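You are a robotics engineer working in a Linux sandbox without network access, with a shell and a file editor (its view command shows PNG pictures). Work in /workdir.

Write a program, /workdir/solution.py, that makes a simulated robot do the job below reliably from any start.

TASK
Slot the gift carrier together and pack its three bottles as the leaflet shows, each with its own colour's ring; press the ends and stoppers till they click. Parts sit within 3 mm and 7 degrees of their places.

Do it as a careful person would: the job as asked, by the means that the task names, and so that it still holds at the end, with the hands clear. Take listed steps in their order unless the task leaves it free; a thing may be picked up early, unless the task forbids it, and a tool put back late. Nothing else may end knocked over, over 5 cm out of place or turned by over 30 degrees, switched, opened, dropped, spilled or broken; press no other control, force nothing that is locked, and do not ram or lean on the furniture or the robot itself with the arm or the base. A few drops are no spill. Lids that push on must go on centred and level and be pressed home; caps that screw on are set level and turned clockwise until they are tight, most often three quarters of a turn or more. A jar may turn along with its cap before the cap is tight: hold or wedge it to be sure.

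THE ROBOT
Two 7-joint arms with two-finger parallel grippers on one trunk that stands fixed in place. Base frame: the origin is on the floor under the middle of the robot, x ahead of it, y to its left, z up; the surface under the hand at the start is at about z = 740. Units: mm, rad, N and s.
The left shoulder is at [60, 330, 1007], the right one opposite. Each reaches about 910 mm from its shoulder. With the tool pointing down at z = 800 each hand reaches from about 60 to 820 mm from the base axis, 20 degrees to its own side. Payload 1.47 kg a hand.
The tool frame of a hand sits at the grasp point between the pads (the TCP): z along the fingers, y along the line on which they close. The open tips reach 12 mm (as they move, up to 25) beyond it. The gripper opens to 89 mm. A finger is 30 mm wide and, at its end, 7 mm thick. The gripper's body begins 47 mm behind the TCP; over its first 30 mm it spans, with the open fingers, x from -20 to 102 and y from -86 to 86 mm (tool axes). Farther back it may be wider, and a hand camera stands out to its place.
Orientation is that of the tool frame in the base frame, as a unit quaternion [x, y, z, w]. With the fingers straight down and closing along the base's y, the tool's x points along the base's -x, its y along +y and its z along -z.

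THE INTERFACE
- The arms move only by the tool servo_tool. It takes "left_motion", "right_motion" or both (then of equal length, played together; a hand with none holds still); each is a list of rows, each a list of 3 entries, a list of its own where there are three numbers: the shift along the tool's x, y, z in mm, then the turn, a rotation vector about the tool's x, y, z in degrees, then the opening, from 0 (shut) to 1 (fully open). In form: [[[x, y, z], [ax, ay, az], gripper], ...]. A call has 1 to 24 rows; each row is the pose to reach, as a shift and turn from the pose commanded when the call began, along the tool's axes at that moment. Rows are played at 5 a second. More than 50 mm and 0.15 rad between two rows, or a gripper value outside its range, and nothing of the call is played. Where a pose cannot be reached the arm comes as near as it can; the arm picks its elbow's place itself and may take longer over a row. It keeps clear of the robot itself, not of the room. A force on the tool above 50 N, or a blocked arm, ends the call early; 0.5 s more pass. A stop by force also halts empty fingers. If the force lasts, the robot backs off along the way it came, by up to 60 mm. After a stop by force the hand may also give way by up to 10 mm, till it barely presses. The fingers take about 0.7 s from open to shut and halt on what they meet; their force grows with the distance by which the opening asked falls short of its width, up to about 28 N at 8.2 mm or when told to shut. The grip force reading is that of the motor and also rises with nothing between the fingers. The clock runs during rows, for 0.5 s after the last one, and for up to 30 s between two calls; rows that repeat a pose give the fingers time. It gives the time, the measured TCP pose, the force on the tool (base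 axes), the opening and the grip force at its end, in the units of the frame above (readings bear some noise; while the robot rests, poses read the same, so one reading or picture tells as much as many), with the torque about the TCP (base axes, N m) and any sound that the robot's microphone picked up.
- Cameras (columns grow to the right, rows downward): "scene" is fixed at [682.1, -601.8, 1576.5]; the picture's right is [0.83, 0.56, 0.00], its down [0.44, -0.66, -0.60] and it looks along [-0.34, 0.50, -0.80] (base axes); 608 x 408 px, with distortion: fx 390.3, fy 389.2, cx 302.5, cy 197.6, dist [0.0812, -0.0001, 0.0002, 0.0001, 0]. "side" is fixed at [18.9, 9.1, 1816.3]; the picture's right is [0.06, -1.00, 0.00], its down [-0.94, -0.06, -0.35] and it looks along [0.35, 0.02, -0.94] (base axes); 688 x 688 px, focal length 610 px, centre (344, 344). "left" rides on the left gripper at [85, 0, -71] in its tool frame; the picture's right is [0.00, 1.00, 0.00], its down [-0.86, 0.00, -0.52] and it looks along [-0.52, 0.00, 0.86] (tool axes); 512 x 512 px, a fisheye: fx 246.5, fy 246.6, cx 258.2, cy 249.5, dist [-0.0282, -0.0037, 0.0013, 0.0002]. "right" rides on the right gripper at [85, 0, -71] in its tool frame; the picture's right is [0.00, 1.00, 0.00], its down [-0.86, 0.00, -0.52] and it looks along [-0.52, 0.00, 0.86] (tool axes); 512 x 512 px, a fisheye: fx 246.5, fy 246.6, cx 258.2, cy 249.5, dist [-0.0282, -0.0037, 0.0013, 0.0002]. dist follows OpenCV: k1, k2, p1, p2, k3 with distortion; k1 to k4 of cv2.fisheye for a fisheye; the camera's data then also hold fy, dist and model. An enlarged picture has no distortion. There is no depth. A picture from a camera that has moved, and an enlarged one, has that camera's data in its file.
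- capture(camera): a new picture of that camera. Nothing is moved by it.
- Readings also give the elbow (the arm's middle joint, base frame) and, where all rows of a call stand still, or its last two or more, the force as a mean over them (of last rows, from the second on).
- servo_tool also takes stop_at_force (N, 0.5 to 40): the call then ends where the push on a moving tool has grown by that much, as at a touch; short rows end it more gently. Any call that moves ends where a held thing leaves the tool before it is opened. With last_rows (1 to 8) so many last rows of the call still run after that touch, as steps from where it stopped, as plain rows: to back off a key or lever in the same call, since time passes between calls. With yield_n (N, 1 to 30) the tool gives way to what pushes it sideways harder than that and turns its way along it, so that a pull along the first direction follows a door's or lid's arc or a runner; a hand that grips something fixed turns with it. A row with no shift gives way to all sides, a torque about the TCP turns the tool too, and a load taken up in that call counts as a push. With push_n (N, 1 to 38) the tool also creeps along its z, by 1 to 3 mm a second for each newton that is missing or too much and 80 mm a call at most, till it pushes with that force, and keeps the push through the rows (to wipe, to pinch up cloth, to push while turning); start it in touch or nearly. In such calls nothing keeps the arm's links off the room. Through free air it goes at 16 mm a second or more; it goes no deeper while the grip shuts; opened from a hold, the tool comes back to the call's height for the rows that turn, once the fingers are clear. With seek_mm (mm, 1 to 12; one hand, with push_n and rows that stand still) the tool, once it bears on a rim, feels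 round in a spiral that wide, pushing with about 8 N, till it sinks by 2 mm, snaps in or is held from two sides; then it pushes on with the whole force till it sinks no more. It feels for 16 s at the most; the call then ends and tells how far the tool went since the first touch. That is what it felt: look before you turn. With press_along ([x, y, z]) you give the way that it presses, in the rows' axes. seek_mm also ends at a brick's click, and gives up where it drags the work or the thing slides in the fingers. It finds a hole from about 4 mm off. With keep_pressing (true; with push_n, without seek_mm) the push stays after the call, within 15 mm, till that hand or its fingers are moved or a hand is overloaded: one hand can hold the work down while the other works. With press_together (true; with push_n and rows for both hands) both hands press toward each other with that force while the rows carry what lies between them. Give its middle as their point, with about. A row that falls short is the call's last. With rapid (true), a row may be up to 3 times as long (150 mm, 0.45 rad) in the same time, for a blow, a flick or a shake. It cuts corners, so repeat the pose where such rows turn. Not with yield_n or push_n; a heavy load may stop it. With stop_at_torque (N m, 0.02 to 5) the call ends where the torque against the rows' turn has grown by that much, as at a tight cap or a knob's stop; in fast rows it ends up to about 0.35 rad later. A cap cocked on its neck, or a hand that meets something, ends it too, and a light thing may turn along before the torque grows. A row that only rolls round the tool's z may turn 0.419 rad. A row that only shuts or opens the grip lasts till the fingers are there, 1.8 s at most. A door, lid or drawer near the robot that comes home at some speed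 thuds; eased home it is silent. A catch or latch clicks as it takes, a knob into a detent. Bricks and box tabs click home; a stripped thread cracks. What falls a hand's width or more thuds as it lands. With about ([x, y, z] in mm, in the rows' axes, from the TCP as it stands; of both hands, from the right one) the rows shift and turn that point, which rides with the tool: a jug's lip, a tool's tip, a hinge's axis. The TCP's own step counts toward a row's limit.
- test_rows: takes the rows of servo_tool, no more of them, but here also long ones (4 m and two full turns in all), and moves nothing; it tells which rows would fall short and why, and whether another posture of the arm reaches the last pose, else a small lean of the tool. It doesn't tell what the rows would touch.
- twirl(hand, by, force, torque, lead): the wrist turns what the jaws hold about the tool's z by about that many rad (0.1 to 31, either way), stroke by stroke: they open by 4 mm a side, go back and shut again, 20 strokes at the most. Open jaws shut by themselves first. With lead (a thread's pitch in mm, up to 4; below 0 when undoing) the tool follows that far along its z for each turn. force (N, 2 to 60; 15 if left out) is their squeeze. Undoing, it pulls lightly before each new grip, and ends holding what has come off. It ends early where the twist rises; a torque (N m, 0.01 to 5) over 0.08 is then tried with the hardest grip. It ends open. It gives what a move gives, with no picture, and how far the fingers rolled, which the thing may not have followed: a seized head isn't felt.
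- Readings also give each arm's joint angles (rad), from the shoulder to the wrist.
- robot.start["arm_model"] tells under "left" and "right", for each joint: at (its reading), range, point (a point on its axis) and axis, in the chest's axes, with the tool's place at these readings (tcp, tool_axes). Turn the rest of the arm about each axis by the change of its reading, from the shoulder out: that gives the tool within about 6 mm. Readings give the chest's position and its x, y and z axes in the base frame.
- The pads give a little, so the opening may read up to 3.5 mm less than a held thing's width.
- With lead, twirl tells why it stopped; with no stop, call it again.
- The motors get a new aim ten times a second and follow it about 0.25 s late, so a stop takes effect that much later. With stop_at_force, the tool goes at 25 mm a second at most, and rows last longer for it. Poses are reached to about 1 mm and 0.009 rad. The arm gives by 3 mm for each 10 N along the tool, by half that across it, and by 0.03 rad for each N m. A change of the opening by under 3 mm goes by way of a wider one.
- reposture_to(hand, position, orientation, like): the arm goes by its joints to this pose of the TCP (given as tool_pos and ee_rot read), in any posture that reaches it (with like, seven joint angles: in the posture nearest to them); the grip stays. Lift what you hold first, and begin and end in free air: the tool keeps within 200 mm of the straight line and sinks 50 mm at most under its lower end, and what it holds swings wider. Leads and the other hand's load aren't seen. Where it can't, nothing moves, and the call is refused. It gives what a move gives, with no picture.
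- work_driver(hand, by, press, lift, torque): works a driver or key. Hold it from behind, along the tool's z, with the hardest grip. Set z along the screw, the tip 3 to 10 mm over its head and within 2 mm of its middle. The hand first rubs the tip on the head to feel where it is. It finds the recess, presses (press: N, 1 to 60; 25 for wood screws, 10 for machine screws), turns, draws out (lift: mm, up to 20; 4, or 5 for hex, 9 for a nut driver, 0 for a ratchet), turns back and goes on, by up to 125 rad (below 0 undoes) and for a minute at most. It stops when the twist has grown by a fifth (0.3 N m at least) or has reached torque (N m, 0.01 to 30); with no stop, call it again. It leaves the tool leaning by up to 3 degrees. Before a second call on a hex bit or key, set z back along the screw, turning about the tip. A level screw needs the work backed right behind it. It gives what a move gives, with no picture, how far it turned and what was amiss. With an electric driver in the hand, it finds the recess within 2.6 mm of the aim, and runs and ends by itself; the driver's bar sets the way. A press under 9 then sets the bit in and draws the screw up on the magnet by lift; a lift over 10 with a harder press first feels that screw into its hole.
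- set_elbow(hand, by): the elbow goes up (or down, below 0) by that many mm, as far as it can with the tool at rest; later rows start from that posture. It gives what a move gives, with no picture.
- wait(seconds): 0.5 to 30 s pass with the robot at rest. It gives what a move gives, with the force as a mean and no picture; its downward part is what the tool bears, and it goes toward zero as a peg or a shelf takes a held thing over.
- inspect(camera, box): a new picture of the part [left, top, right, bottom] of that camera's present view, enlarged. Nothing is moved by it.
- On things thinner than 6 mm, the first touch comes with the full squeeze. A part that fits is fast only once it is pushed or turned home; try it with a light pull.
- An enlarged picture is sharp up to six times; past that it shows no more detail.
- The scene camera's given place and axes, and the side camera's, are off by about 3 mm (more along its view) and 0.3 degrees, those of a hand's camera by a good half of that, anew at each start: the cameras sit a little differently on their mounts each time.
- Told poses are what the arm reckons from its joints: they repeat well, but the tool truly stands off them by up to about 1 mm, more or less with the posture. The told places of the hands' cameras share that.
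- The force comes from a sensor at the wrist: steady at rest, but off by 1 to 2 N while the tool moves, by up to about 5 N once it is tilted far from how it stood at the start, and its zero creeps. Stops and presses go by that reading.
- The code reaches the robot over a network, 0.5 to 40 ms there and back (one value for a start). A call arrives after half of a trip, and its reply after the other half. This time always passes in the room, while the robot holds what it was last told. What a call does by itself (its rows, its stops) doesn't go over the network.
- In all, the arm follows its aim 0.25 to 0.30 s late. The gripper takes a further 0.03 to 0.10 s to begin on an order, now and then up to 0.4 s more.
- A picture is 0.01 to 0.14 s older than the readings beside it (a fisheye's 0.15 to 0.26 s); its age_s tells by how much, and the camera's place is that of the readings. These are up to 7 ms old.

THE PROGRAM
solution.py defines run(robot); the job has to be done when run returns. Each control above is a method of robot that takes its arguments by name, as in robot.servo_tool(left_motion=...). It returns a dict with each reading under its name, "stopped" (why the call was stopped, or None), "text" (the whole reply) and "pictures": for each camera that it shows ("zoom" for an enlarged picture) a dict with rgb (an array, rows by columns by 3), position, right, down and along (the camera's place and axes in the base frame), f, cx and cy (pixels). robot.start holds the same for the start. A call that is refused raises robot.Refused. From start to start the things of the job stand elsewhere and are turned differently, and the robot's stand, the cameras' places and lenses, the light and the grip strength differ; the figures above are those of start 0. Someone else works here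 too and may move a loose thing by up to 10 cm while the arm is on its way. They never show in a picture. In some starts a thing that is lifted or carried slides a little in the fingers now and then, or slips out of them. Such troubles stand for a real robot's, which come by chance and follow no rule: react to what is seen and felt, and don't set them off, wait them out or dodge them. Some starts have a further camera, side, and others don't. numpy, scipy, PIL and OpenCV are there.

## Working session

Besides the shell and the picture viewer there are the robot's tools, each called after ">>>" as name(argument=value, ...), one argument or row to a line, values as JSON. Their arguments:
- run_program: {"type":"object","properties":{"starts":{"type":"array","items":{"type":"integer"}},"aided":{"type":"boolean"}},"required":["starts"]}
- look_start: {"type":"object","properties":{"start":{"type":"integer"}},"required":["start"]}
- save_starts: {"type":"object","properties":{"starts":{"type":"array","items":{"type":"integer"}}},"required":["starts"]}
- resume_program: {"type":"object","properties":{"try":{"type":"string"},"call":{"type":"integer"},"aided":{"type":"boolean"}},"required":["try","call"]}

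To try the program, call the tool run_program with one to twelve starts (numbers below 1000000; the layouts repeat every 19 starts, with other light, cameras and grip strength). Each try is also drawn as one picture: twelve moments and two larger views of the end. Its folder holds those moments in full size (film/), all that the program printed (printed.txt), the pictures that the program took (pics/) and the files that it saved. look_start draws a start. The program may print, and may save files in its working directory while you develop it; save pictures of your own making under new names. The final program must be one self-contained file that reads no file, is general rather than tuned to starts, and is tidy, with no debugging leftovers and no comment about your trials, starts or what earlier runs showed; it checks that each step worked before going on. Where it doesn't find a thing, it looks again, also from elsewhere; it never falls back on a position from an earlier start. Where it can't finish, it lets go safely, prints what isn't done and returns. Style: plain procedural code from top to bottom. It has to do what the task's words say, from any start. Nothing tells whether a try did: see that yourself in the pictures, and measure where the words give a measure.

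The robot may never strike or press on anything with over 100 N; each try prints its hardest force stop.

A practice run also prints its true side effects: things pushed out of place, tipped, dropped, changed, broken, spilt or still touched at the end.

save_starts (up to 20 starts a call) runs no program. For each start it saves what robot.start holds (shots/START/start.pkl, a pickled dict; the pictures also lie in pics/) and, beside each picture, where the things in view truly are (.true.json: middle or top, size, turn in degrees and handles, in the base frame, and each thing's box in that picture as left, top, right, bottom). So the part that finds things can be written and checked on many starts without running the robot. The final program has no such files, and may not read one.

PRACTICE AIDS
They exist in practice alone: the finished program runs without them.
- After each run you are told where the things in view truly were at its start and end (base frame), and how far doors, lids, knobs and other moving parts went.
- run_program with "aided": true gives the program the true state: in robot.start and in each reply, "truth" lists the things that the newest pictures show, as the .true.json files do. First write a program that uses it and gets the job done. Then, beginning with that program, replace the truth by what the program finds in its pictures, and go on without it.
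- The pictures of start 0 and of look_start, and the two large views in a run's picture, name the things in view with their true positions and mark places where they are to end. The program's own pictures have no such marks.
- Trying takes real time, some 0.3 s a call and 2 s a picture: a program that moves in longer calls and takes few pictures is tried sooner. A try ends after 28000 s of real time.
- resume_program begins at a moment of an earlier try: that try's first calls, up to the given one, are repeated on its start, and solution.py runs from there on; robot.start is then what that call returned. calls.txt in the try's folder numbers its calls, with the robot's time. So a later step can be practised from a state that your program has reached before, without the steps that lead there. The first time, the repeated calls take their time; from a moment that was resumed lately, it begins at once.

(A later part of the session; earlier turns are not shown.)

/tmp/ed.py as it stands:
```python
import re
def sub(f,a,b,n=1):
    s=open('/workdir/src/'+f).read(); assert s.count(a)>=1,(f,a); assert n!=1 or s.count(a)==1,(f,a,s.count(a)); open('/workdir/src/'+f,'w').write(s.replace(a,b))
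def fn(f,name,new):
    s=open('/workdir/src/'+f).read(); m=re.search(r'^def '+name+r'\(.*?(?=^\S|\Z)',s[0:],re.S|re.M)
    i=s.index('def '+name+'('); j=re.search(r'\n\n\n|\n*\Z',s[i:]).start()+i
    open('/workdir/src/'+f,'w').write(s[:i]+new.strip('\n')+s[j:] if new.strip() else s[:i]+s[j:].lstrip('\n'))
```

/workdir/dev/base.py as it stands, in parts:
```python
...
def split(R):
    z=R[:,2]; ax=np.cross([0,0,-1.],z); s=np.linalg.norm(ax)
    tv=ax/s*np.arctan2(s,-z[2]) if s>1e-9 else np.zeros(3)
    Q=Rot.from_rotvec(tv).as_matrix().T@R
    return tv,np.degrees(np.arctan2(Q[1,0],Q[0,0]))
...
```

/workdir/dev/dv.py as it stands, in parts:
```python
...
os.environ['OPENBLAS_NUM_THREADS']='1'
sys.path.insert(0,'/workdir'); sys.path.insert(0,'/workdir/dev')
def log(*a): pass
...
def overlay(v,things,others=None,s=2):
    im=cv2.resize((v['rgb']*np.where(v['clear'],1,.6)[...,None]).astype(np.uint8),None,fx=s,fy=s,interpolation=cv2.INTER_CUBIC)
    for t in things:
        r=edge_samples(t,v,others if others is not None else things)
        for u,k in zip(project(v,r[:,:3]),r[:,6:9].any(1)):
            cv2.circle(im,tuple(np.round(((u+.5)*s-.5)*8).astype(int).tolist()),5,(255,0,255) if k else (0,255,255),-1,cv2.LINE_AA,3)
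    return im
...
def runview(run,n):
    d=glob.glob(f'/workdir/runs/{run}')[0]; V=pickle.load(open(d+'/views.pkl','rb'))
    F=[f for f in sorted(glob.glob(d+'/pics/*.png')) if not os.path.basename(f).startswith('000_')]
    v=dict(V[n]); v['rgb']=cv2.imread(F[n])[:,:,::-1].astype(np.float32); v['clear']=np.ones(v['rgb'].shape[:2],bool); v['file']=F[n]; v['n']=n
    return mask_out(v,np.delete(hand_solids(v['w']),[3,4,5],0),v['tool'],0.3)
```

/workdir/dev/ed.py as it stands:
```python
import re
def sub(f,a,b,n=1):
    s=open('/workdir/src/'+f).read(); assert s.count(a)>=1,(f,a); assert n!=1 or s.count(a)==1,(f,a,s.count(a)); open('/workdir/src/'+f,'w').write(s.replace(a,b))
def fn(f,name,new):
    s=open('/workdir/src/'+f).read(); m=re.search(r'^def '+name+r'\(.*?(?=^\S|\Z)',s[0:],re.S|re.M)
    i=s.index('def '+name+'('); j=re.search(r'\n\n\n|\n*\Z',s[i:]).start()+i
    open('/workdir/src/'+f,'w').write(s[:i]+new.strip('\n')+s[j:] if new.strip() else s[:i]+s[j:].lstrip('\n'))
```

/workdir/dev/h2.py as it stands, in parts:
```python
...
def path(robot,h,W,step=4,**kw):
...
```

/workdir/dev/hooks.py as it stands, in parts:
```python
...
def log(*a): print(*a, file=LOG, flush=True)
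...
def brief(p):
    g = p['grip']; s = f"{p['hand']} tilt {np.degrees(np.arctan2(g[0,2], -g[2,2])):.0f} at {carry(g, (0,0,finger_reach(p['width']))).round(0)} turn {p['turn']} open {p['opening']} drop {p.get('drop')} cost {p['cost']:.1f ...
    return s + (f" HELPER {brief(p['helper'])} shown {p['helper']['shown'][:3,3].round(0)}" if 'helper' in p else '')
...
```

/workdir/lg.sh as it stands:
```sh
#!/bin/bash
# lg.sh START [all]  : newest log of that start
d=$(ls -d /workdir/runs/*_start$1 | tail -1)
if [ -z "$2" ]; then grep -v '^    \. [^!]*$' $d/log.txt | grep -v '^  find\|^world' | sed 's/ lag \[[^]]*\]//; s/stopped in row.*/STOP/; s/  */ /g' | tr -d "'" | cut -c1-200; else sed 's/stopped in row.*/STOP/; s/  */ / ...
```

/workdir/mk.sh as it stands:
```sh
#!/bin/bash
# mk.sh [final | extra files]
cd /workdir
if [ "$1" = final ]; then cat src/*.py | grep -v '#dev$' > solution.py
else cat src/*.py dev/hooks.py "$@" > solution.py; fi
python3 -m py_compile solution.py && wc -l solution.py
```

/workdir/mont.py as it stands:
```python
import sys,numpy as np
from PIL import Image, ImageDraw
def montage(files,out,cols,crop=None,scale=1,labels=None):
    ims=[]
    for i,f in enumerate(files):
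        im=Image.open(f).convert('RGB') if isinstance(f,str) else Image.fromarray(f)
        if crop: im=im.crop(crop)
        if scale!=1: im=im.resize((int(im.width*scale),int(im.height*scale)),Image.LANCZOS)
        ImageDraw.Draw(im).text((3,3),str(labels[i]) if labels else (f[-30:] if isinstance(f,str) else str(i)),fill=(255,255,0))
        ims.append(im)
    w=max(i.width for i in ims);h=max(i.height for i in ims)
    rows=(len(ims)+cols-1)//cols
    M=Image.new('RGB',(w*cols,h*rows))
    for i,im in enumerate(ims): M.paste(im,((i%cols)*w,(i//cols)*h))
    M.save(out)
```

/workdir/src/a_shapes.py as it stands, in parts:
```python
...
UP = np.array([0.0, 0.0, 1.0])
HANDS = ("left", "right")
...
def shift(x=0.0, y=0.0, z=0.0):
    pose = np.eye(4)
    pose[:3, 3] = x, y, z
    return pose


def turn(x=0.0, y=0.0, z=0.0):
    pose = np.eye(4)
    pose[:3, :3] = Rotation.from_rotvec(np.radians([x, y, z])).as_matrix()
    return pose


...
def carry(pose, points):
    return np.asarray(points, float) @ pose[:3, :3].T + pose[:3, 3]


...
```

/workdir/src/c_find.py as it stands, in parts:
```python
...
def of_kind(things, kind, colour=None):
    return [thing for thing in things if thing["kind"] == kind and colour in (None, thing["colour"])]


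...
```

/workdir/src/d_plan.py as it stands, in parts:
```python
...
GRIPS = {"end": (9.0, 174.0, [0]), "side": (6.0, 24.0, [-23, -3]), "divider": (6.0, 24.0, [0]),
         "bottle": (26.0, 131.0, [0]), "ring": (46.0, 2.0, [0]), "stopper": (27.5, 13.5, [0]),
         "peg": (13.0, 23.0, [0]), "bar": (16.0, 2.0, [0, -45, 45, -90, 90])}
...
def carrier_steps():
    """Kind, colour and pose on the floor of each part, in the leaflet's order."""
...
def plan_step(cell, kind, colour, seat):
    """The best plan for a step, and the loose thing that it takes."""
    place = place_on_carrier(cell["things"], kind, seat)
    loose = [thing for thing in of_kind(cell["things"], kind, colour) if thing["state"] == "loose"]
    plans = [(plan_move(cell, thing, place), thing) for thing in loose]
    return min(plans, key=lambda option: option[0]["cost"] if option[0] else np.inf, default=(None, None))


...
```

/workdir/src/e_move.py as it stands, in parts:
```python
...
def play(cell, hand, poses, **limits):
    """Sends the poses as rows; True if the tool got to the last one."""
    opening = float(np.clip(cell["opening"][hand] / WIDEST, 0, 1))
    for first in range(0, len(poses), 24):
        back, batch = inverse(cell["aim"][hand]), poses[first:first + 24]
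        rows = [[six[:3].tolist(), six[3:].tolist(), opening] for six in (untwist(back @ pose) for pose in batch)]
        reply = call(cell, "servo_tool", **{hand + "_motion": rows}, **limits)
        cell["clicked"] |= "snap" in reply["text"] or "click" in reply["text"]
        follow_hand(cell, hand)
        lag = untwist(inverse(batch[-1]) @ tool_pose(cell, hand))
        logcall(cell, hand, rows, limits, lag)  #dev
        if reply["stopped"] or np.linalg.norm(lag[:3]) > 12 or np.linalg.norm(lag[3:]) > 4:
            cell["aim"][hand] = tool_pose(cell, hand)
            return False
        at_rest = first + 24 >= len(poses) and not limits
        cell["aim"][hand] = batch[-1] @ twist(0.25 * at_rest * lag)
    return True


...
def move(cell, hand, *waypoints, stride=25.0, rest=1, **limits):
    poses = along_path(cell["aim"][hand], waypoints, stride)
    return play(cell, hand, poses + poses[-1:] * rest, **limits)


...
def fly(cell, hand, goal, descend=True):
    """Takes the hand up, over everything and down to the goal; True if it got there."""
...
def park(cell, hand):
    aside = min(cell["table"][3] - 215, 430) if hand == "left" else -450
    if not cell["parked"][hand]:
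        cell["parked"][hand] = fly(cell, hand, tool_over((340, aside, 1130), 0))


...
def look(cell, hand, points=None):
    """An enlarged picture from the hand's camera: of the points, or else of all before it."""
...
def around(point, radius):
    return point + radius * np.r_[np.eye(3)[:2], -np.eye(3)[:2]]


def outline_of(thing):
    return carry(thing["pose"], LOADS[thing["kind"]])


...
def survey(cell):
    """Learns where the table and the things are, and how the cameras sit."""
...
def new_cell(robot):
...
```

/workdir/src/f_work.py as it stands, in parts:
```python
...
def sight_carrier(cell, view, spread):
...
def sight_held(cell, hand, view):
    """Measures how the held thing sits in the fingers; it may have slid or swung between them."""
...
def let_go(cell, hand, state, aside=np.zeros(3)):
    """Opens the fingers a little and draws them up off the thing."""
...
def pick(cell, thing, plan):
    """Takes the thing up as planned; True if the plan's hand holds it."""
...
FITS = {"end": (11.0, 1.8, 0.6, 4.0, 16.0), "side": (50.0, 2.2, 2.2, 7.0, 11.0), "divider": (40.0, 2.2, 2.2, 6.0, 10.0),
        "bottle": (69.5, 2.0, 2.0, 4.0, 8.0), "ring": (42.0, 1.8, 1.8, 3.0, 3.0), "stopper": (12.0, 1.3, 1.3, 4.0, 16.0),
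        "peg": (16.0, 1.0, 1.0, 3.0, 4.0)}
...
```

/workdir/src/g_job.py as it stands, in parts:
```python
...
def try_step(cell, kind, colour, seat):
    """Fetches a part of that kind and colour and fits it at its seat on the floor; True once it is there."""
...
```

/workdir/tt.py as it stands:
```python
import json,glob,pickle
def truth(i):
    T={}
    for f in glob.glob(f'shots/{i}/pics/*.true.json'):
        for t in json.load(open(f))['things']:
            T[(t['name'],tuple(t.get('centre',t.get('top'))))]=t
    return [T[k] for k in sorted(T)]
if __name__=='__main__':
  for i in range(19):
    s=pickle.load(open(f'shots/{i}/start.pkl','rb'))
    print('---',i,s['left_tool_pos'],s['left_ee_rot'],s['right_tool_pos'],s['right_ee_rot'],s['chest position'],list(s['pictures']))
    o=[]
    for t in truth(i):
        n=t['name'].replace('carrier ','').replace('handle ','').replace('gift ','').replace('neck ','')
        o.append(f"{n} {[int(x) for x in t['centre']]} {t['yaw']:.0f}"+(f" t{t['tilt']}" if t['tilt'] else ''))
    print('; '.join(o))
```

```bash
cd /workdir && ./lg.sh 45 all | awk '/^PUSH floor/{p=1} p' | grep -v '^ find' | sed 's/lag \[[^]]*\]//' | awk '/STEP light side/{n++} n<2' | tail -n +14 | cut -c1-150 | grep -v ' n[234] \[' | head -75
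```

```text
 see v35 end 1 met 0.97 share 0.97 (675.6,343.6,745.5,-7.0) [-0.4 -0. -0.3 0. 0. 0.3] err [ 0.4 0.3 -0.5]
 . 297 l n9 force=7 [675.5 342.4 944.1]  F [0. 0.1 0.1] w 17.2 g 0.1
 . 301 l n7 force=20 [675.4 342.6 972.7]  F [ 0.5 0. -0.9] w 9.0 g 23.7
 . 304 l n13 [ 569.1 109.4 1043.1]  F [ 0.1 -0.1 -0.7] w 9.0 g 23.8
 see v37 floor 1 met 0.84 share 0.93 (569.2,15.9,739.4,89.9) [ 0.8 -0.3 -0.4 0. -0. 0. ] err [ 1.2 0.9 -0.6]
 see v38 floor 1 met 0.91 share 0.99 (569.2,15.5,739.5,90.0) [-0.4 -0.1 -0.2 0. 0. 0.1] err [ 1.2 0.5 -0.5]
 held v38 end [1.03 0.98 0.84 0.95 0.96] [-0.1 0.2 -0.1 0.2 -0. 0. ] err [ 0. 0.4 -0.6]
 . 311 l n5 force=4.0 [570. 110.7 949. ]  F [-0.1 0. -0.7] w 9.0 g 24.1
 feel [0. 0.] [0.25 0.04 4.97]
 . 312 l n5 force=16.0 [570.7 110. 943.7]  F [-3.5 1.8 12.6] w 9.0 g 23.8 ! heard: snap
 home? 0.7 True
 . 316 l n6 [569.5 111. 995.9]  F [ 0.4 0.1 -0.2] w 15.6 g 0.1
STEP light end [-94.5 0. ] left tilt 0 at [ 0. 0. 174.] turn 0 open 25.0 drop 0.0 cost 6.3 599
 . 320 l n12 [681.1 391.8 998.8]  F [-0.2 0. 0. ] w 25.0 g 0.1
 see v39 end 1 met 0.94 share 0.96 (682.0,390.9,745.9,-7.2) [ 0.6 0.1 0.1 0. 0. -0.1] err [ 0.8 -0.1 -0.1]
 see v40 end 1 met 0.97 share 0.97 (681.9,391.1,746.1,-7.4) [-0.1 0.2 0.1 0. 0. -0.2] err [ 0.8 -0. 0.1]
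 . 324 l n9 force=7 [681.1 391.1 943.9]  F [0.1 0.6 0.1] w 25.0 g 0.0
 . 328 l n7 force=20 [681.1 391.3 972.5]  F [-0.2 0.2 -0.9] w 9.4 g 24.4
 . 334 l n23 [568.5 -79. 976.4]  F [ 0.1 0.2 -0.9] w 9.0 g 24.3
 elbow left 18 [262.1, 216.8, 1194.0]
 see v42 floor 2 met 0.86 share 1.00 (568.7,15.3,739.8,89.9) [-0.1 0.5 0.1 -0. -0. -0.1] err [-0.3 0.3 -0.2]
 see v43 floor 2 met 0.86 share 1.00 (569.2,15.2,739.5,89.9) [-0.1 -0.5 -0.4 0. -0. -0. ] err [ 0.2 0.2 -0.5]
 held v43 end [1.01 0.96 0.86 0.93 0.94] [-0.2 0.2 -0.1 -0.1 -0.1 0.1] err [ 0.6 -0.1 0.2]
 . 343 l n6 force=4.0 [569.1 -78.9 947.9]  F [-0.2 0.1 -0.7] w 9.0 g 24.8
 feel [0. 0.] [ 0.08 -0.27 5.45]
 . 345 l n5 force=16.0 [569.1 -79.6 943.6]  F [-3.3 2.3 10.2] w 9.0 g 23.5 ! heard: snap
 home? 1.3 True
 . 349 l n6 [569. -79.1 996.3]  F [-0.1 -0.3 -0.2] w 15.6 g 0.0
STEP light side [ 0. 31.] left tilt 0 at [-23. 0. 24.] turn 0 open 22.0 drop 0.0 cost 5.8 630
 . 353 l n16 [513.4 287.4 939.4]  F [ 0. 0.2 -0.5] w 21.4 g 0.0
 see v44 side 1 met 1.01 share 0.97 (517.1,311.4,745.9,82.8) [ 1. 0.1 0.1 0. 0. -0.1] err [ 0.1 0.4 -0.1]
 . 355 l n7 [513.9 288.6 836.1]  F [0.2 0. 0. ] w 21.4 g 0.1
 see v45 side 1 met 1.00 share 0.88 (517.1,311.4,746.1,82.8) [ 0.1 -0. 0.1 -0. -0. 0. ] err [0.1 0.5 0.1]
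 . 358 l n7 force=7 [513.3 289. 794.8]  F [ 0. 0. -0.1] w 21.4 g 0.0
 . 361 l n7 force=20 [513.1 288.9 822.3]  F [ 0. 0.2 -0.5] w 5.9 g 23.6
 . 367 l n24 [ 533.8 106.6 1026.8]  F [ 0.4 0.2 -0.7] w 5.9 g 23.1
 . 369 l n8 [ 521.9 38.2 1026.4]  F [ 0.2 0.1 -0.3] w 5.9 g 23.4
 see v47 floor 3 met 0.84 share 0.94 (569.1,15.1,740.1,90.1) [-0.2 0.1 0.3 -0.1 0. 0.2] err [1.1 0.1 0.1]
 . 371 l n7 [521.2 38. 887.8]  F [ 0. -0.2 -0.7] w 5.9 g 23.9
 see v48 floor 3 met 0.89 share 1.00 (569.0,15.0,739.9,90.1) [-0.1 0.1 -0.1 -0. -0. 0.1] err [ 1. -0. -0.1]
 held v48 side [1.07 1.04 0.95 0.97 1.01] [ 0. 0.1 0.1 -0. -0. -0.1] err [ 0.5 0.5 -0.2]
 . 375 l n5 force=7.0 [538.4 37.8 857.5]  F [ 0.4 0.2 -0.7] w 5.9 g 23.9
 feel [0. 0.] [-0.4 0.69 4.93]
 . 378 l n14 force=11.0 [538.1 38.7 828.4]  F [ 0.1 0.5 -0.3] w 5.9 g 23.4 ! STOP
 home? 16.0 False
 . 380 l n10 force=12 [538.1 38.3 870. ]  F [ 0. 0.1 -0.7] w 5.9 g 23.4
 see v49 floor 3 met 0.89 share 1.00 (569.0,14.8,740.0,90.1) [-0.2 0.1 0.1 -0. -0. -0. ] err [ 1. -0.2 0. ]
 held v49 side [0.96 0.97 0.77 0.92 0.97] [-1.3 0.1 0.2 -0. 2.5 0.1] err [ 0.5 0.6 -1. ] tilt 3
 . 384 l n5 force=7.0 [538. 35. 858.2]  F [ 0.3 0.8 -0.4] w 5.9 g 23.5
 feel [0. 0.] [ 0.86 -0.01 4.34]
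 . 387 l n14 force=11.0 [537.8 34.6 835.5]  F [ 0. 0.2 -1.8] w 5.9 g 23.4 ! STOP
 home? 23.0 False
 . 389 l n8 force=12 [538.1 35.4 870.4]  F [-0.8 1.2 -0.9] w 5.9 g 22.9
 see v50 floor 3 met 0.90 share 0.99 (564.7,13.7,740.0,91.0) [-1.1 4.2 -0.1 -0. -0. 0.8] err [ 0.7 -0.3 -0. ]
 held v50 side [1.02 1.03 0.99 0.95 0.99] [ 0.2 -0.1 4.5 -0. -0.3 -0.1] err [ 0.1 1.2 -4.1] tilt 2
 . 393 l n6 force=7.0 [533.1 34.9 862.1]  F [-0.1 0.3 -0.5] w 5.9 g 23.8
 feel [0. 0.] [-0.86 -0.44 4.99]
 . 396 l n14 force=11.0 [534.1 34.2 831.2]  F [ 0.3 0. -0.4] w 5.9 g 23.3 ! STOP
 home? 14.2 False
 . 398 l n10 force=12 [534. 34.4 874.7]  F [-0.3 0.3 -3.8] w 5.9 g 23.6
 see v51 floor 3 met 0.23 share 0.99 (562.8,13.6,740.0,91.6) [-0. 1.9 0. -0. -0. 0.7] err [ 1.8 -1.4 -41. ] tilt 3
 held v51 side [0.97 0.97 0.81 0.95 0.91] [ 0.2 -0.2 0.1 -0. -0.1 0.1] err [ 0.1 0.8 -3.6] tilt 3
 . 403 l n6 force=7.0 [534.3 33.6 865.7]  F [ 0.2 0.1 -0.1] w 5.9 g 23.3
 feel [0. 0.] [1.26 1.26 1.3 ]
 . 404 l n1 [533.7 34.4 867.5]  F [ 0. 0.3 -1.1] w 5.9 g 23.7
 . 406 l n5 force=7.0 [533.1 34.3 862.2]  F [ 0.5 0.3 -0.6] w 5.9 g 24.0
 feel [-0.5 -0.5] [-0.07 0.18 5.05]
 . 409 l n14 force=11.0 [532.8 34. 834.8]  F [ 1. -0.2 1.1] w 5.9 g 23.5 ! STOP
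 home? 17.7 False
 . 411 l n9 force=12 [532.9 34.7 874.1]  F [ 0. 0.1 -0.7] w 5.9 g 23.6
 . 417 l n24 [532.4 230.7 969. ]  F [-0.2 0.4 -0.5] w 5.9 g 23.4
 . 420 l n8 [514.4 290.7 969.9]  F [-0.1 0.2 -0.5] w 5.9 g 23.2
 . 422 l n8 [514.4 291.2 835.4]  F [-0.2 0.5 -0.8] w 5.9 g 23.3
 held v52 side [0.98 0.95 0.87 0.92 0.99] [ 1.5 0. -1.1 -0. -3.3 0. ] err [ 0.1 -0. -2.4] tilt 5
 . 424 l n5 force=4.0 [514.2 288.9 805.3]  F [-0.4 -0.1 -0.3] w 5.9 g 23.8
```

```bash
cd /workdir && cat > dev/ov.py <<'EOF'
"""ov.py RUN n n n ... : overlays of logged views"""
import sys; sys.path.insert(0,'/workdir/dev')
from dv import *
ims=[]
for n in sys.argv[2:]:
    plain=n.endswith('p'); v=runview(sys.argv[1],int(n.rstrip('p'))); T=[t for t in v.get('things',[]) if t['kind'] in GRIPS or t['kind']=='floor'] if not plain else []
    o=cv2.resize(overlay(v,T,v.get('things',[])),(640,640),interpolation=cv2.INTER_AREA); cv2.putText(o,n,(5,25),0,.8,(255,255,255),2); ims.append(o)
while len(ims)%3 and len(ims)>3: ims.append(ims[0]*0)
cv2.imwrite('v/a.png',np.vstack([np.hstack(ims[i:i+3]) for i in range(0,len(ims),3)])[:,:,::-1])
EOF
python3 dev/ov.py 028_start45 48 49 51
```

```text
(no output)
```

View /workdir/v/a.png

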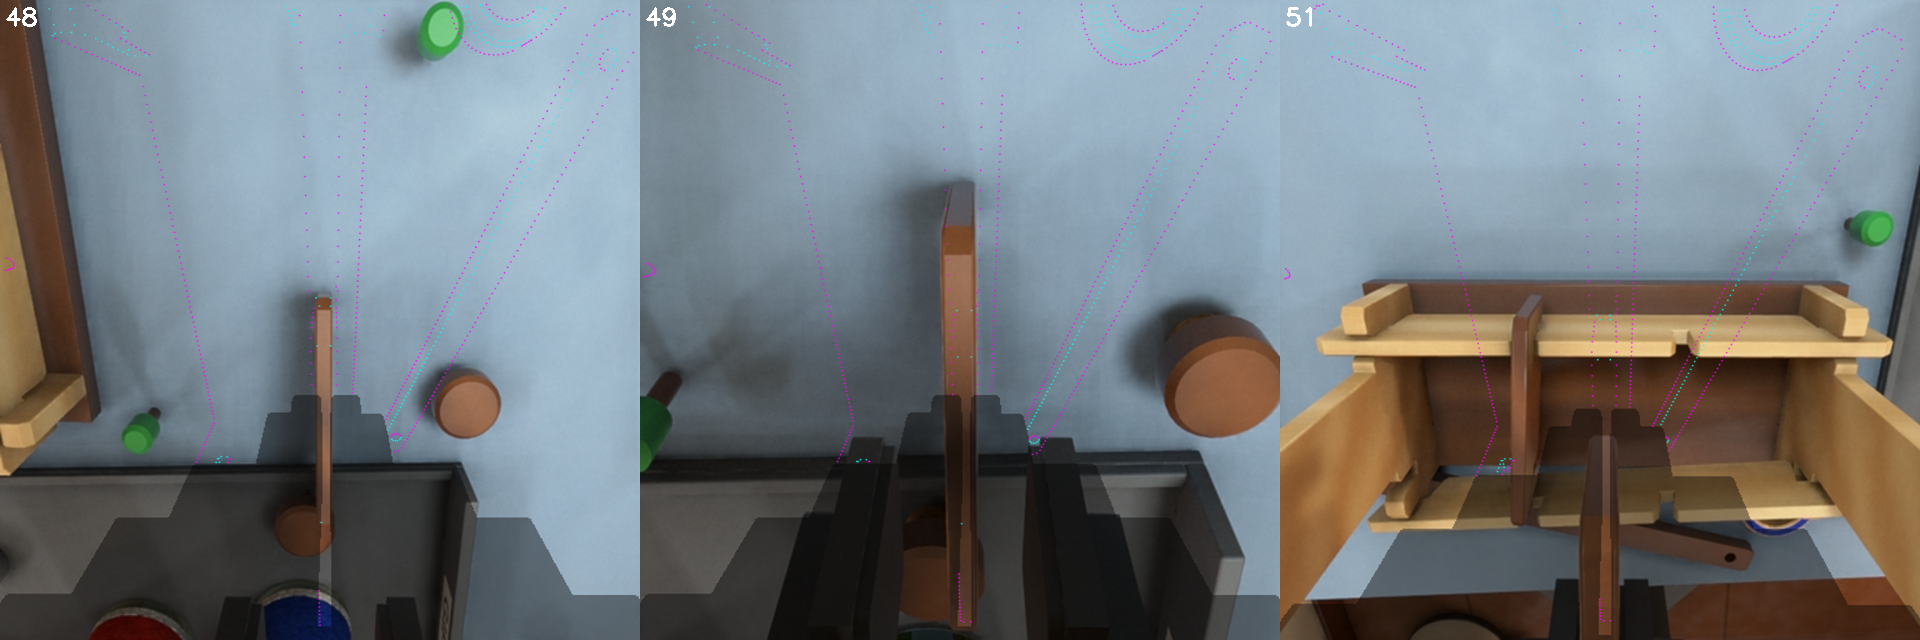

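```bash
cd /workdir && sed -i "s|F=\[f for f in sorted(glob.glob(d+'/pics/\*.png')) if|F=[f for f in sorted(glob.glob(d+'/pics/*.png'),key=lambda f:int(os.path.basename(f).split('_')[0])) if|" dev/dv.py && python3 dev/ov.py 028_start45 47p 49p 51
```

```text
(no output)
```

View /workdir/v/a.png

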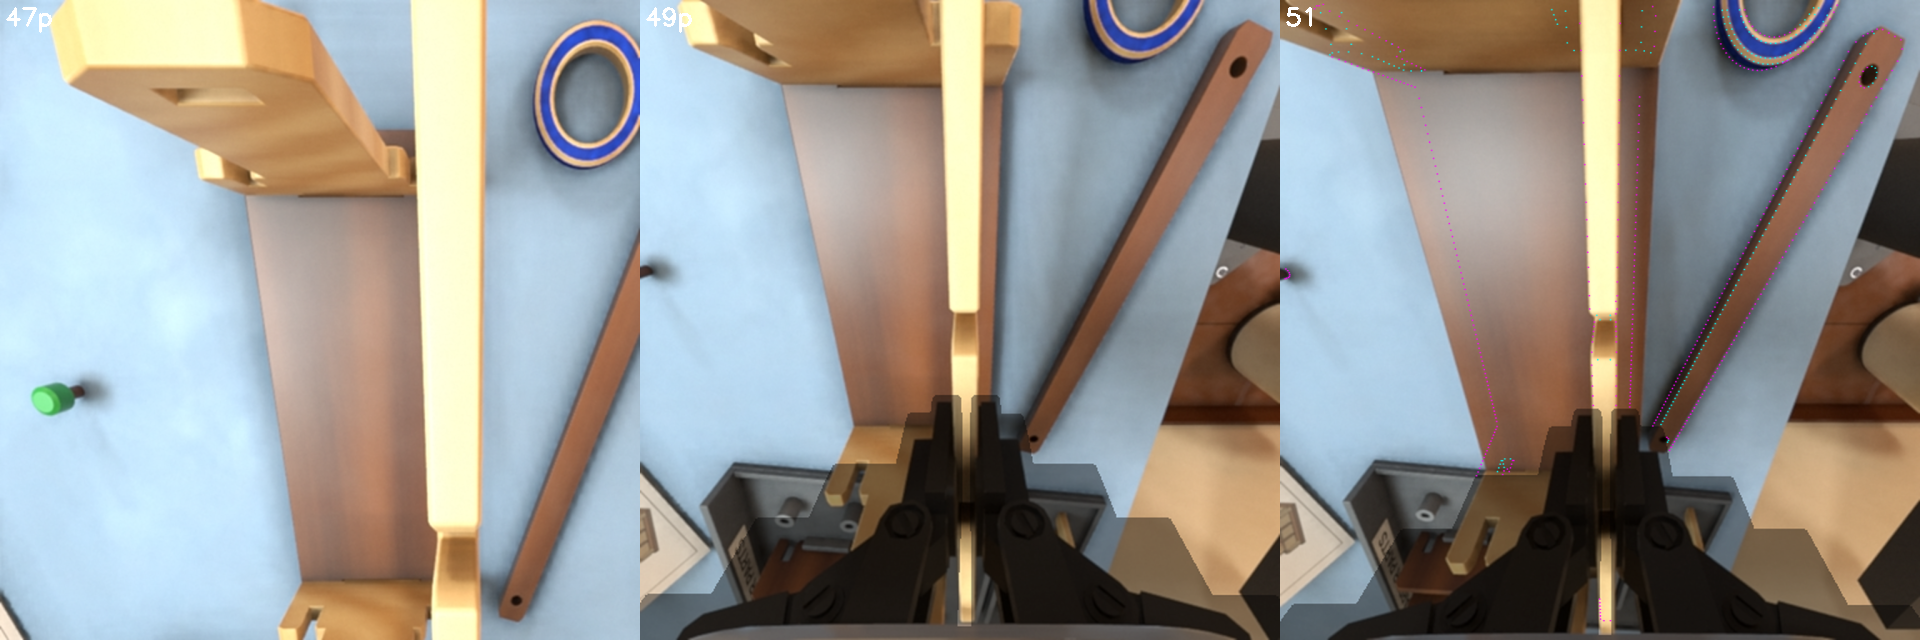

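```bash
cd /workdir && python3 - <<'EOF'
import glob,re,collections
S=collections.defaultdict(list); B=[]
for d in sorted(glob.glob('runs/02[4568]_start*')):
    kind=None; prev=''; first=True; feels=[]
    for l in open(d+'/log.txt'):
        if l.startswith('STEP'):
            if kind=='bar': B.append((d[5:],feels))
            kind=l.split()[2]; first=True; feels=[]
        if 'home?' in l and first: S[kind].append((float(l.split()[1]),'STOP' if 'stopped' in prev else '')); first=False
        if l.startswith('   feel') and kind=='bar': feels.append(float(re.findall(r'[-\d.]+',l)[-1])>2.8)
        prev=l
    if kind=='bar': B.append((d[5:],feels))
for k,v in S.items(): print(k,len(v),'stops',sum(s=='STOP' for _,s in v),collections.Counter(round(a) for a,_ in v).most_common())
print([(d.replace('_start',':'),''.join('+' if f else '-' for f in F)) for d,F in B])
EOF
./lg.sh 48 all | awk '/STEP dark bar/{p=1} p' | sed 's/ g [0-9.]*//' | cut -c1-150 | awk 'NR<=34'; ./lg.sh 48 all | tail -32 | sed 's/ g [0-9.]*//; s/lag \[[^]]*\]//' | cut -c1-250
```

```text
end 60 stops 20 [(1, 29), (0, 27), (4, 2), (2, 1), (6, 1)]
side 63 stops 58 [(0, 32), (1, 21), (-4, 2), (16, 2), (-2, 1), (3, 1), (2, 1), (-3, 1), (21, 1), (26, 1)]
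divider 65 stops 62 [(0, 36), (1, 20), (4, 2), (25, 2), (24, 1), (22, 1), (28, 1), (27, 1), (23, 1)]
bottle 85 stops 24 [(-1, 36), (-2, 25), (0, 18), (2, 2), (-5, 1), (-6, 1), (66, 1), (-3, 1)]
ring 80 stops 4 [(5, 46), (4, 16), (6, 13), (11, 1), (24, 1), (18, 1), (23, 1), (20, 1)]
stopper 75 stops 1 [(0, 42), (-1, 15), (1, 13), (2, 3), (-2, 2)]
peg 41 stops 1 [(12, 24), (11, 16), (14, 1)]
[('024:14', '++'), ('024:2', ''), ('024:2', ''), ('024:2', ''), ('024:2', ''), ('024:2', ''), ('024:5', '++'), ('025:47', '+'), ('025:47', '-+---+'), ('026:2', '++'), ('026:38', '+-+'), ('026:41', '++'), ('026:42', '++'), ('026:44', '++'), ('026:45', ''), ('026:45', '++'), ('026:46', '++'), ('026:51', '++'), ('026:54', '++'), ('026:55', '-+--+'), ('026:56', '++'), ('028:2', '+-+'), ('028:39', '++'), ('028:41', '++'), ('028:46', ''), ('028:46', '+----------------------------+'), ('028:46', '++'), ('028:48', '---------------+--'), ('028:49', '++'), ('028:50', '++'), ('028:53', '-++')]
STEP dark bar [0. 0.] left tilt 0 at [117. 0. 2.] turn 180 open 32.0 drop 0 cost 6.3 984
 . 705 r n20 [ 340.7 -450.1 1128.6] lag [ 0.7 0.1 1.4 0. -0.2 -0.3] F [0.1 0.5 0.6] w 34.4
 . 710 l n19 [262.2 -45.9 939.8] lag [-0.2 0.8 0.1 -0.1 -0. 0.2] F [-0.5 -0.1 -0.7] w 31.9
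 see v104 bar 1 met 1.00 share 0.87 (267.1,70.8,740.6,87.9,L0.5) [-0.2 -0.2 -0.1 -0. -0. -0. ] err [ 0.1 -0.2 0.6]
 . 712 l n8 [262.5 -46.2 794.1] lag [-0.2 0.6 0.2 -0.2 -0.1 -0. ] F [-0.3 0. -0.4] w 31.9
 see v105 bar 1 met 0.97 share 0.83 (267.0,70.8,741.0,87.8,L0.5) [-0. 0.1 0.4 -0. 0.1 -0.1] err [ 0. -0.2 1. ]
 . 714 l n5 force=7 [262.2 -45.6 767.1] lag [-0.6 0.5 0.4 -0.2 -0.2 -0.1] F [-0.5 -0.1 -0.4] w 31.9
 . 716 l n4 [262.2 -46.5 767.1] lag [ 0.3 0.4 0.4 -0.2 -0.2 -0.1] F [-0.6 0.2 -0.5] w 16.0
 . 718 l n7 force=20 [262.6 -46.1 795.2] lag [-0.3 0.1 0.2 0. 0. 0.1] F [-0.5 -0.1 -1.1] w 16.0
 . 723 l n21 [ 237.1 60.9 1007.8] lag [ 0.3 0.3 1. -0.1 -0.2 -0.3] F [-0.4 -0.2 -0.9] w 16.0
 see v107 floor 16 met 0.89 share 0.99 (414.0,69.4,740.0,2.9) [-0.4 -0.3 -0. -0. -0. -0.1] err [1. 0.4 0. ]
 held v107 bar [1.04 0.96 0.67 0.93 0.97] [-0.2 0.1 -0. -0. 0.1 -0.1] err [-0.6 -0.2 0.4]
 . 726 l n8 [ 63. 52.6 1005.7] lag [-0.2 0.7 -0.2 -0.1 0. 0. ] F [-0.3 0.1 -1. ] w 16.0
 . 727 l n4 [ 62.5 52.1 958.1] lag [ 0.3 0.2 0.4 -0.1 -0.1 0. ] F [-0.5 0. -0.9] w 16.0
 . 728 l n3 [ 74.9 53.1 957.8] lag [-0.1 0.6 0.7 -0.1 -0.1 0. ] F [-0.5 0. -0.9] w 16.0
 . 729 l n2 [ 74.8 53. 957.9] lag [ 0. 0.4 0.4 -0.1 0. -0.1] F [-0.5 0. -0.8] w 16.0
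 . 730 l n5 force=3.0 [ 77. 52.9 958.5] lag [ 5.8 0. -0.3 -0.1 0. 0. ] F [-1.5 0.1 -0.9] w 16.0 ! STOP
 feel [0. 0.] [ 0.27 0.37 -0.76]
 . 731 l n1 [ 74.9 53. 958.3] lag [-0.1 0.2 0.2 -0. 0. -0.1] F [-0.4 0.1 -1.1] w 16.0
 . 732 l n2 [ 75.4 52.1 958.1] lag [-0.6 -0.4 0.4 -0.1 -0.2 0. ] F [-0.5 0. -0.9] w 16.0
 . 733 l n2 [ 75.4 52.2 958.1] lag [-0.4 -0.2 0.3 -0.1 -0.3 0.2] F [-0.5 0. -0.9] w 16.0
 . 734 l n2 [ 75.4 52.3 957.9] lag [-0.3 -0. 0.4 0.2 0.4 0.2] F [-0.5 0. -0.9] w 16.0
 . 735 l n2 [ 74.6 52.2 958.8] lag [ 0.6 -0.1 -0.6 0.3 -0.1 -0.1] F [-0.6 0.1 -1. ] w 16.0
 . 736 l n5 force=3.0 [ 76.9 52.6 958.8] lag [ 6.1 0.2 -0.5 0.2 0. -0.1] F [-1.7 0.1 -0.8] w 16.0 ! STOP
 feel [ 0. -0.5] [-1.21 1.59 -0.81]
 . 737 l n1 [ 74.8 51.9 958.5] lag [-0.1 -0.6 0.3 0. -0.1 0. ] F [-0.4 0.1 -0.9] w 16.0
 . 738 l n2 [ 74.6 52.7 958.8] lag [ 0.2 0.2 -0.3 -0.1 0.1 0.2] F [-0.4 0.1 -0.8] w 16.0
 . 739 l n6 force=3.0 [ 77.3 51.9 958.3] lag [ 5.5 -0.8 0.3 -0.1 0.2 0.1] F [-1.6 0.1 -0.9] w 16.0 ! STOP
 feel [ 0. -0.5] [ 1.27 -1.72 -0.68]
 . 740 l n1 [ 74.9 52.5 958. ] lag [ 0.1 0.7 0.3 0. -0.1 -0. ] F [-0.5 0.1 -1. ] w 16.0
 . 741 l n2 [ 75. 52.4 958.1] lag [-0.2 -0.1 0.4 -0.1 0.1 0.2] F [-0.4 0.2 -1. ] w 16.0
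 . 742 l n2 [ 74.9 52.5 957.9] lag [-0. 0. 0.5 0.3 -0.1 -0.2] F [-0.4 0.1 -0.9] w 16.0
 . 743 l n2 [ 75. 52.4 959.4] lag [-0.1 -0.1 -1.1 0.2 -0.3 0. ] F [-0.3 0. -1. ] w 16.0
 . 744 l n2 [ 74.7 53.1 958.9] lag [ 0.2 0.7 -0.3 -0.2 -0. -0.2] F [-0.5 -0.1 -1. ] w 16.0
 feel [0. 0.] [-1.11 -0.7 -1.44]
 . 811 l n1 [ 74.9 52.4 957.6]  F [-0.3 0.3 -0.8] w 16.0
 . 812 l n2 [ 73.8 51.7 957.6]  F [-0.3 0.2 -0.8] w 16.0
 . 813 l n2 [ 73.8 51.7 957.5]  F [-0.3 0.3 -0.7] w 16.0
 . 814 l n2 [ 73.8 51.7 957.5]  F [-0.2 0.3 -0.8] w 16.0
 . 815 l n5 force=3.0 [ 82.3 52.8 957.7]  F [-0.7 0.1 -0.3] w 16.0
 feel [0. 0.25] [-0.42 -0.43 5.1 ]
 . 821 l n24 force=4 [201.4 58.8 957.3]  F [-1. 0.1 0.3] w 16.0
 . 824 l n13 force=4 [261.2 61.8 957.7]  F [-2. 0. 2.1] w 16.0
 . 825 l n2 [263.2 61.9 957.7]  F [-2.1 0.3 2.4] w 16.0
 . 826 l n2 [263.1 62.4 957.6]  F [-0.3 -1.2 1.9] w 16.0
 . 827 l n2 [263.2 62.8 957.9]  F [-1.1 0. 2.2] w 16.0
 . 828 l n2 [263.2 62.8 957.9]  F [-0.9 0. 2. ] w 16.0
 . 829 l n5 force=3.0 [266.9 62.8 957.8]  F [0.1 0.3 0.3] w 16.0 ! STOP
 feel [0. 0.] [ 0.82 -1.46 0.89]
 . 830 l n1 [263. 62.7 957.4]  F [0. 0.3 1.3] w 16.0
 . 831 l n2 [262.3 60.9 957.7]  F [-0.2 0.2 -0.2] w 16.0
 . 832 l n2 [262.4 60.8 957.8]  F [-0.4 0.4 -0.3] w 16.0
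 . 833 l n2 [262.5 60.9 958.1]  F [-0.3 0.6 0.4] w 16.0
 . 834 l n2 [262.1 61.9 958.1]  F [-0.4 0. 0. ] w 16.0
 . 835 l n5 force=3.0 [263. 61.5 957.9]  F [-0.3 0.2 -0.1] w 16.0 ! STOP
 feel [0. 0.] [ 0.7 -1.3 -3.05]
 . 836 l n1 [263. 61.4 957.9]  F [-0.3 0.2 -0.2] w 16.0
 . 841 l n24 force=6 [145.5 56.1 957.2]  F [-0.5 0.2 -0.5] w 16.0
 . 845 l n18 force=6 [ 62.4 52.2 957.4]  F [-0.4 0.1 -0.9] w 16.0
 . 852 l n24 force=3 [ 62.5 51.8 837.3]  F [-0.5 0.2 -0.6] w 16.0
 . 856 l n15 force=3 [ 62.3 51.7 770.7]  F [-0.6 0.1 -0.7] w 16.0 ! left hand out of reach, approached as far as the arm can: row 14 (row 14: the arm would meet the robots body;
 . 857 l n4 [ 62.4 51.8 770.6]  F [-0.6 0.2 -0.3] w 23.2
 . 858 l n3 [ 62.5 51.3 798.3]  F [-0.6 0.2 -0.9] w 23.2
 . 864 l n24 [ 350. 291.4 1054.7]  F [-1.1 0.5 -1. ] w 23.2
 . 866 l n8 [ 339.6 430.2 1131.6]  F [-0.7 0.1 -0.6] w 23.2
END 1172.8964891433716
```

```bash
cd /workdir && cat > /tmp/e.py <<'EOF'
import sys; sys.path.insert(0,'/workdir/dev')
from ed import *
sub('e_move.py','''if reply["stopped"] or np.linalg.norm(lag[:3]) > 12 or np.linalg.norm(lag[3:]) > 4:''','''if reply["stopped"] or "push_n" in limits or np.linalg.norm(lag[:3]) > 12 or np.linalg.norm(lag[3:]) > 4:''')
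EOF
python3 /tmp/e.py
cat > dev/x3.py <<'EOF'
def tq(cell, hand): return np.array(cell['reply'][hand + '_force']), np.array(cell['reply'][hand + '_torque'])
def wiggle(cell, hand, down, force, lateral, rock):
    aim = cell["aim"][hand]
    poses = [aim @ shift(lateral * np.sin(a), 0.6 * lateral * np.cos(a)) @ turn(y=rock * np.sin(a / 2)) for a in np.arange(1, 17) * np.pi / 2]
    play(cell, hand, poses + [aim] * 3, push_n=force, press_along=(down @ aim[:3, :3]).tolist())
def run(robot):
    cell = new_cell(robot); survey(cell)
    floor = of_kind(cell["things"], "floor")[0]; floor["pose"] = floor["pose"] @ turn(z=180 * (floor["pose"][1, 0] < 0))
    S = carrier_steps()
    def trial(step, tests):
        kind, colour, seat = S[step]; plan, thing = plan_step(cell, kind, colour, seat); hand = plan['hand']
        turned, gate = (inverse(floor["pose"]) @ plan[name] for name in ("seat", "gate"))
        log('STEP', kind, brief(plan))
        pick(cell, thing, plan); fly(cell, hand, floor["pose"] @ gate @ thing["grip"], descend=False)
        sight_carrier(cell, look(cell, hand, outline_of(floor)), 2.5); move(cell, hand, floor["pose"] @ gate @ thing["grip"])
        height, _, _, light, firm = FITS[kind]
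        for off, mode in tests + [((0, 0), (1.2, 1.5))]:
            move(cell, hand, floor["pose"] @ turned @ shift(z=height + 7) @ thing["grip"], stride=15.0, rest=2)
            view = look(cell, hand, np.r_[around(carry(floor["pose"] @ turned, height * UP), 65), outline_of(thing)])
            sight_carrier(cell, view, 2.0); sight_held(cell, hand, view)
            home = floor["pose"] @ turned; axes = (home[:3, :3] * [1, 1, -1]).T
            move(cell, hand, home @ shift(*off, height + 4) @ thing["grip"], rest=2); move(cell, hand, home @ shift(*off, height + 4) @ thing["grip"], rest=2)
            real = carry(inverse(home), thing['pose'][:3, 3])
            move(cell, hand, shift(*(height + 10) * axes[2]) @ cell["aim"][hand], stride=4.0, stop_at_force=firm)
            to_go = axes[2] @ (home[:3, 3] - thing["pose"][:3, 3]); log('TRY', off, real[:2], 'to_go', round(to_go, 1), *tq(cell, hand))
            if to_go > 3:
                wiggle(cell, hand, axes[2], 9, *mode)
                to_go = axes[2] @ (home[:3, 3] - thing["pose"][:3, 3]); log('WIGGLED', mode, round(to_go, 1), *tq(cell, hand))
                view = look(cell, hand, np.r_[around(carry(floor["pose"] @ turned, height * UP), 65), outline_of(thing)]); sight_held(cell, hand, view)
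            if off == (0, 0): break
            move(cell, hand, shift(*(to_go - height - 7) * axes[2]) @ cell["aim"][hand], stride=5.0, stop_at_force=12); log('OUT', *tq(cell, hand))
        let_go(cell, hand, "set", floor["pose"][:3, :3] @ (gate - turned)[:3, 3] * [1, 1, 0]); thing.update(seat=turned, pose=floor['pose'] @ turned)
    try:
        for k, c, s in S[:2]: try_step(cell, k, c, s)
        trial(2, [((1.2, 0), (1.2, 1.5)), ((-1.2, 0), (1.2, 1.5)), ((2.0, 0), (1.2, 0)), ((-2.0, 0), (1.2, 1.5)), ((0, 1.7), (1.2, 1.5))])
        trial(3, [((1.7, 1), (0.1, 2.5)), ((-1.7, -1), (2.0, 1.5)), ((2.6, 0), (2.0, 1.5))])
        trial(4, [((1.5, 0), (1.2, 1.5)), ((-2.0, 0), (1.2, 1.5)), ((0, 1.8), (1.2, 1.5))])
    except Exception as e:
        import traceback; log('EXC', traceback.format_exc())
    for hand in HANDS: park(cell, hand)
EOF
./mk.sh dev/x3.py
```

```text
2111 solution.py
```

>>> run_program(
  starts=[49,53],
  aided=true,
)

```text
start 49: the program ran to its end; ended at 447 s after 229 calls; force stops 0; side effects: none; picture: runs/029_start49/film.png
truly, at the start (base frame, mm): carrier floor middle [444.0, 64.0, 748.0], turned -90.0 degrees; carrier side middle [322.0, 348.0, 771.0], turned -92.0 degrees; carrier divider middle [520.0, 345.0, 772.0], turned -92.0 degrees; handle peg middle [707.0, 307.0, 757.0], turned 105.0 degrees; carrier side middle [367.0, 347.0, 771.0], turned -92.0 degrees; carrier divider middle [518.0, 299.0, 772.0], turned -92.0 degrees; handle peg middle [307.0, 60.0, 757.0], turned 31.0 degrees; handle bar middle [422.0, 344.0, 762.0], turned -92.0 degrees; red gift bottle middle [451.0, -152.0, 821.0], turned 58.0 degrees; red neck ring middle [433.0, -449.0, 746.0], turned 68.0 degrees; yellow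 gift bottle middle [530.0, -315.0, 821.0], turned -90.0 degrees; yellow neck ring middle [572.0, 109.0, 746.0], turned -116.0 degrees; blue gift bottle middle [319.0, -32.0, 815.0], turned -166.0 degrees; blue neck ring middle [341.0, -434.0, 746.0], turned 93.0 degrees; carrier end middle [523.0, 441.0, 853.0], turned -92.0 degrees; carrier end middle [522.0, 393.0, 853.0], turned -92.0 degrees
truly, at the end (base frame, mm): carrier floor middle [441.0, 64.0, 748.0], turned -92.0 degrees; carrier side middle [472.0, 63.0, 789.0], turned 88.0 degrees; carrier divider middle [520.0, 345.0, 772.0], turned -92.0 degrees; handle peg middle [707.0, 307.0, 757.0], turned 105.0 degrees; carrier side middle [410.0, 65.0, 789.0], turned 88.0 degrees; carrier divider middle [443.0, 95.0, 800.0], turned -92.0 degrees; handle peg middle [307.0, 60.0, 757.0], turned 31.0 degrees; handle bar middle [422.0, 344.0, 762.0], turned -92.0 degrees; red gift bottle middle [451.0, -152.0, 821.0], turned 58.0 degrees; red neck ring middle [433.0, -449.0, 746.0], turned 68.0 degrees; yellow gift bottle middle [530.0, -315.0, 821.0], turned -90.0 degrees; yellow neck ring middle [572.0, 109.0, 746.0], turned -116.0 degrees; blue gift bottle middle [319.0, -32.0, 815.0], turned -166.0 degrees; blue neck ring middle [341.0, -434.0, 746.0], turned 93.0 degrees; carrier end middle [439.0, -31.0, 852.0], turned -92.0 degrees; carrier end middle [444.0, 158.0, 852.0], turned -91.0 degrees

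start 53: the program ran to its end; ended at 428 s after 221 calls; force stops 0; side effects: none; picture: runs/029_start53/film.png
truly, at the start (base frame, mm): carrier floor middle [389.0, 138.0, 748.0], turned -176.0 degrees; carrier side middle [296.0, 363.0, 771.0], turned -89.0 degrees; carrier divider middle [494.0, 370.0, 772.0], turned -89.0 degrees; handle peg middle [467.0, -28.0, 757.0], turned -95.0 degrees; carrier side middle [341.0, 364.0, 771.0], turned -89.0 degrees; carrier divider middle [495.0, 324.0, 772.0], turned -89.0 degrees; handle peg middle [362.0, 34.0, 757.0], turned -155.0 degrees; handle bar middle [396.0, 365.0, 762.0], turned -89.0 degrees; red gift bottle middle [530.0, -185.0, 821.0], turned -90.0 degrees; red neck ring middle [472.0, 20.0, 746.0], turned 92.0 degrees; yellow gift bottle middle [530.0, -265.0, 821.0], turned -90.0 degrees; yellow neck ring middle [343.0, -140.0, 752.0], turned -117.0 degrees; blue gift bottle middle [286.0, 1.0, 815.0], turned -126.0 degrees; blue neck ring middle [580.0, -360.0, 746.0], turned -102.0 degrees; carrier end middle [493.0, 466.0, 853.0], turned -89.0 degrees; carrier end middle [493.0, 418.0, 853.0], turned -89.0 degrees
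truly, at the end (base frame, mm): carrier floor middle [394.0, 142.0, 748.0], turned -176.0 degrees; carrier side middle [397.0, 111.0, 789.0], turned 4.0 degrees; carrier divider middle [426.0, 144.0, 800.0], turned -176.0 degrees; handle peg middle [467.0, -28.0, 757.0], turned -95.0 degrees; carrier side middle [392.0, 173.0, 789.0], turned -176.0 degrees; carrier divider middle [495.0, 324.0, 772.0], turned -89.0 degrees; handle peg middle [362.0, 34.0, 757.0], turned -155.0 degrees; handle bar middle [396.0, 365.0, 762.0], turned -89.0 degrees; red gift bottle middle [530.0, -185.0, 821.0], turned -90.0 degrees; red neck ring middle [472.0, 20.0, 746.0], turned 92.0 degrees; yellow gift bottle middle [530.0, -265.0, 821.0], turned -90.0 degrees; yellow neck ring middle [343.0, -140.0, 752.0], turned -117.0 degrees; blue gift bottle middle [286.0, 1.0, 815.0], turned -126.0 degrees; blue neck ring middle [580.0, -360.0, 746.0], turned -102.0 degrees; carrier end middle [300.0, 135.0, 852.0], turned -176.0 degrees; carrier end middle [489.0, 148.0, 852.0], turned -176.0 degrees
```

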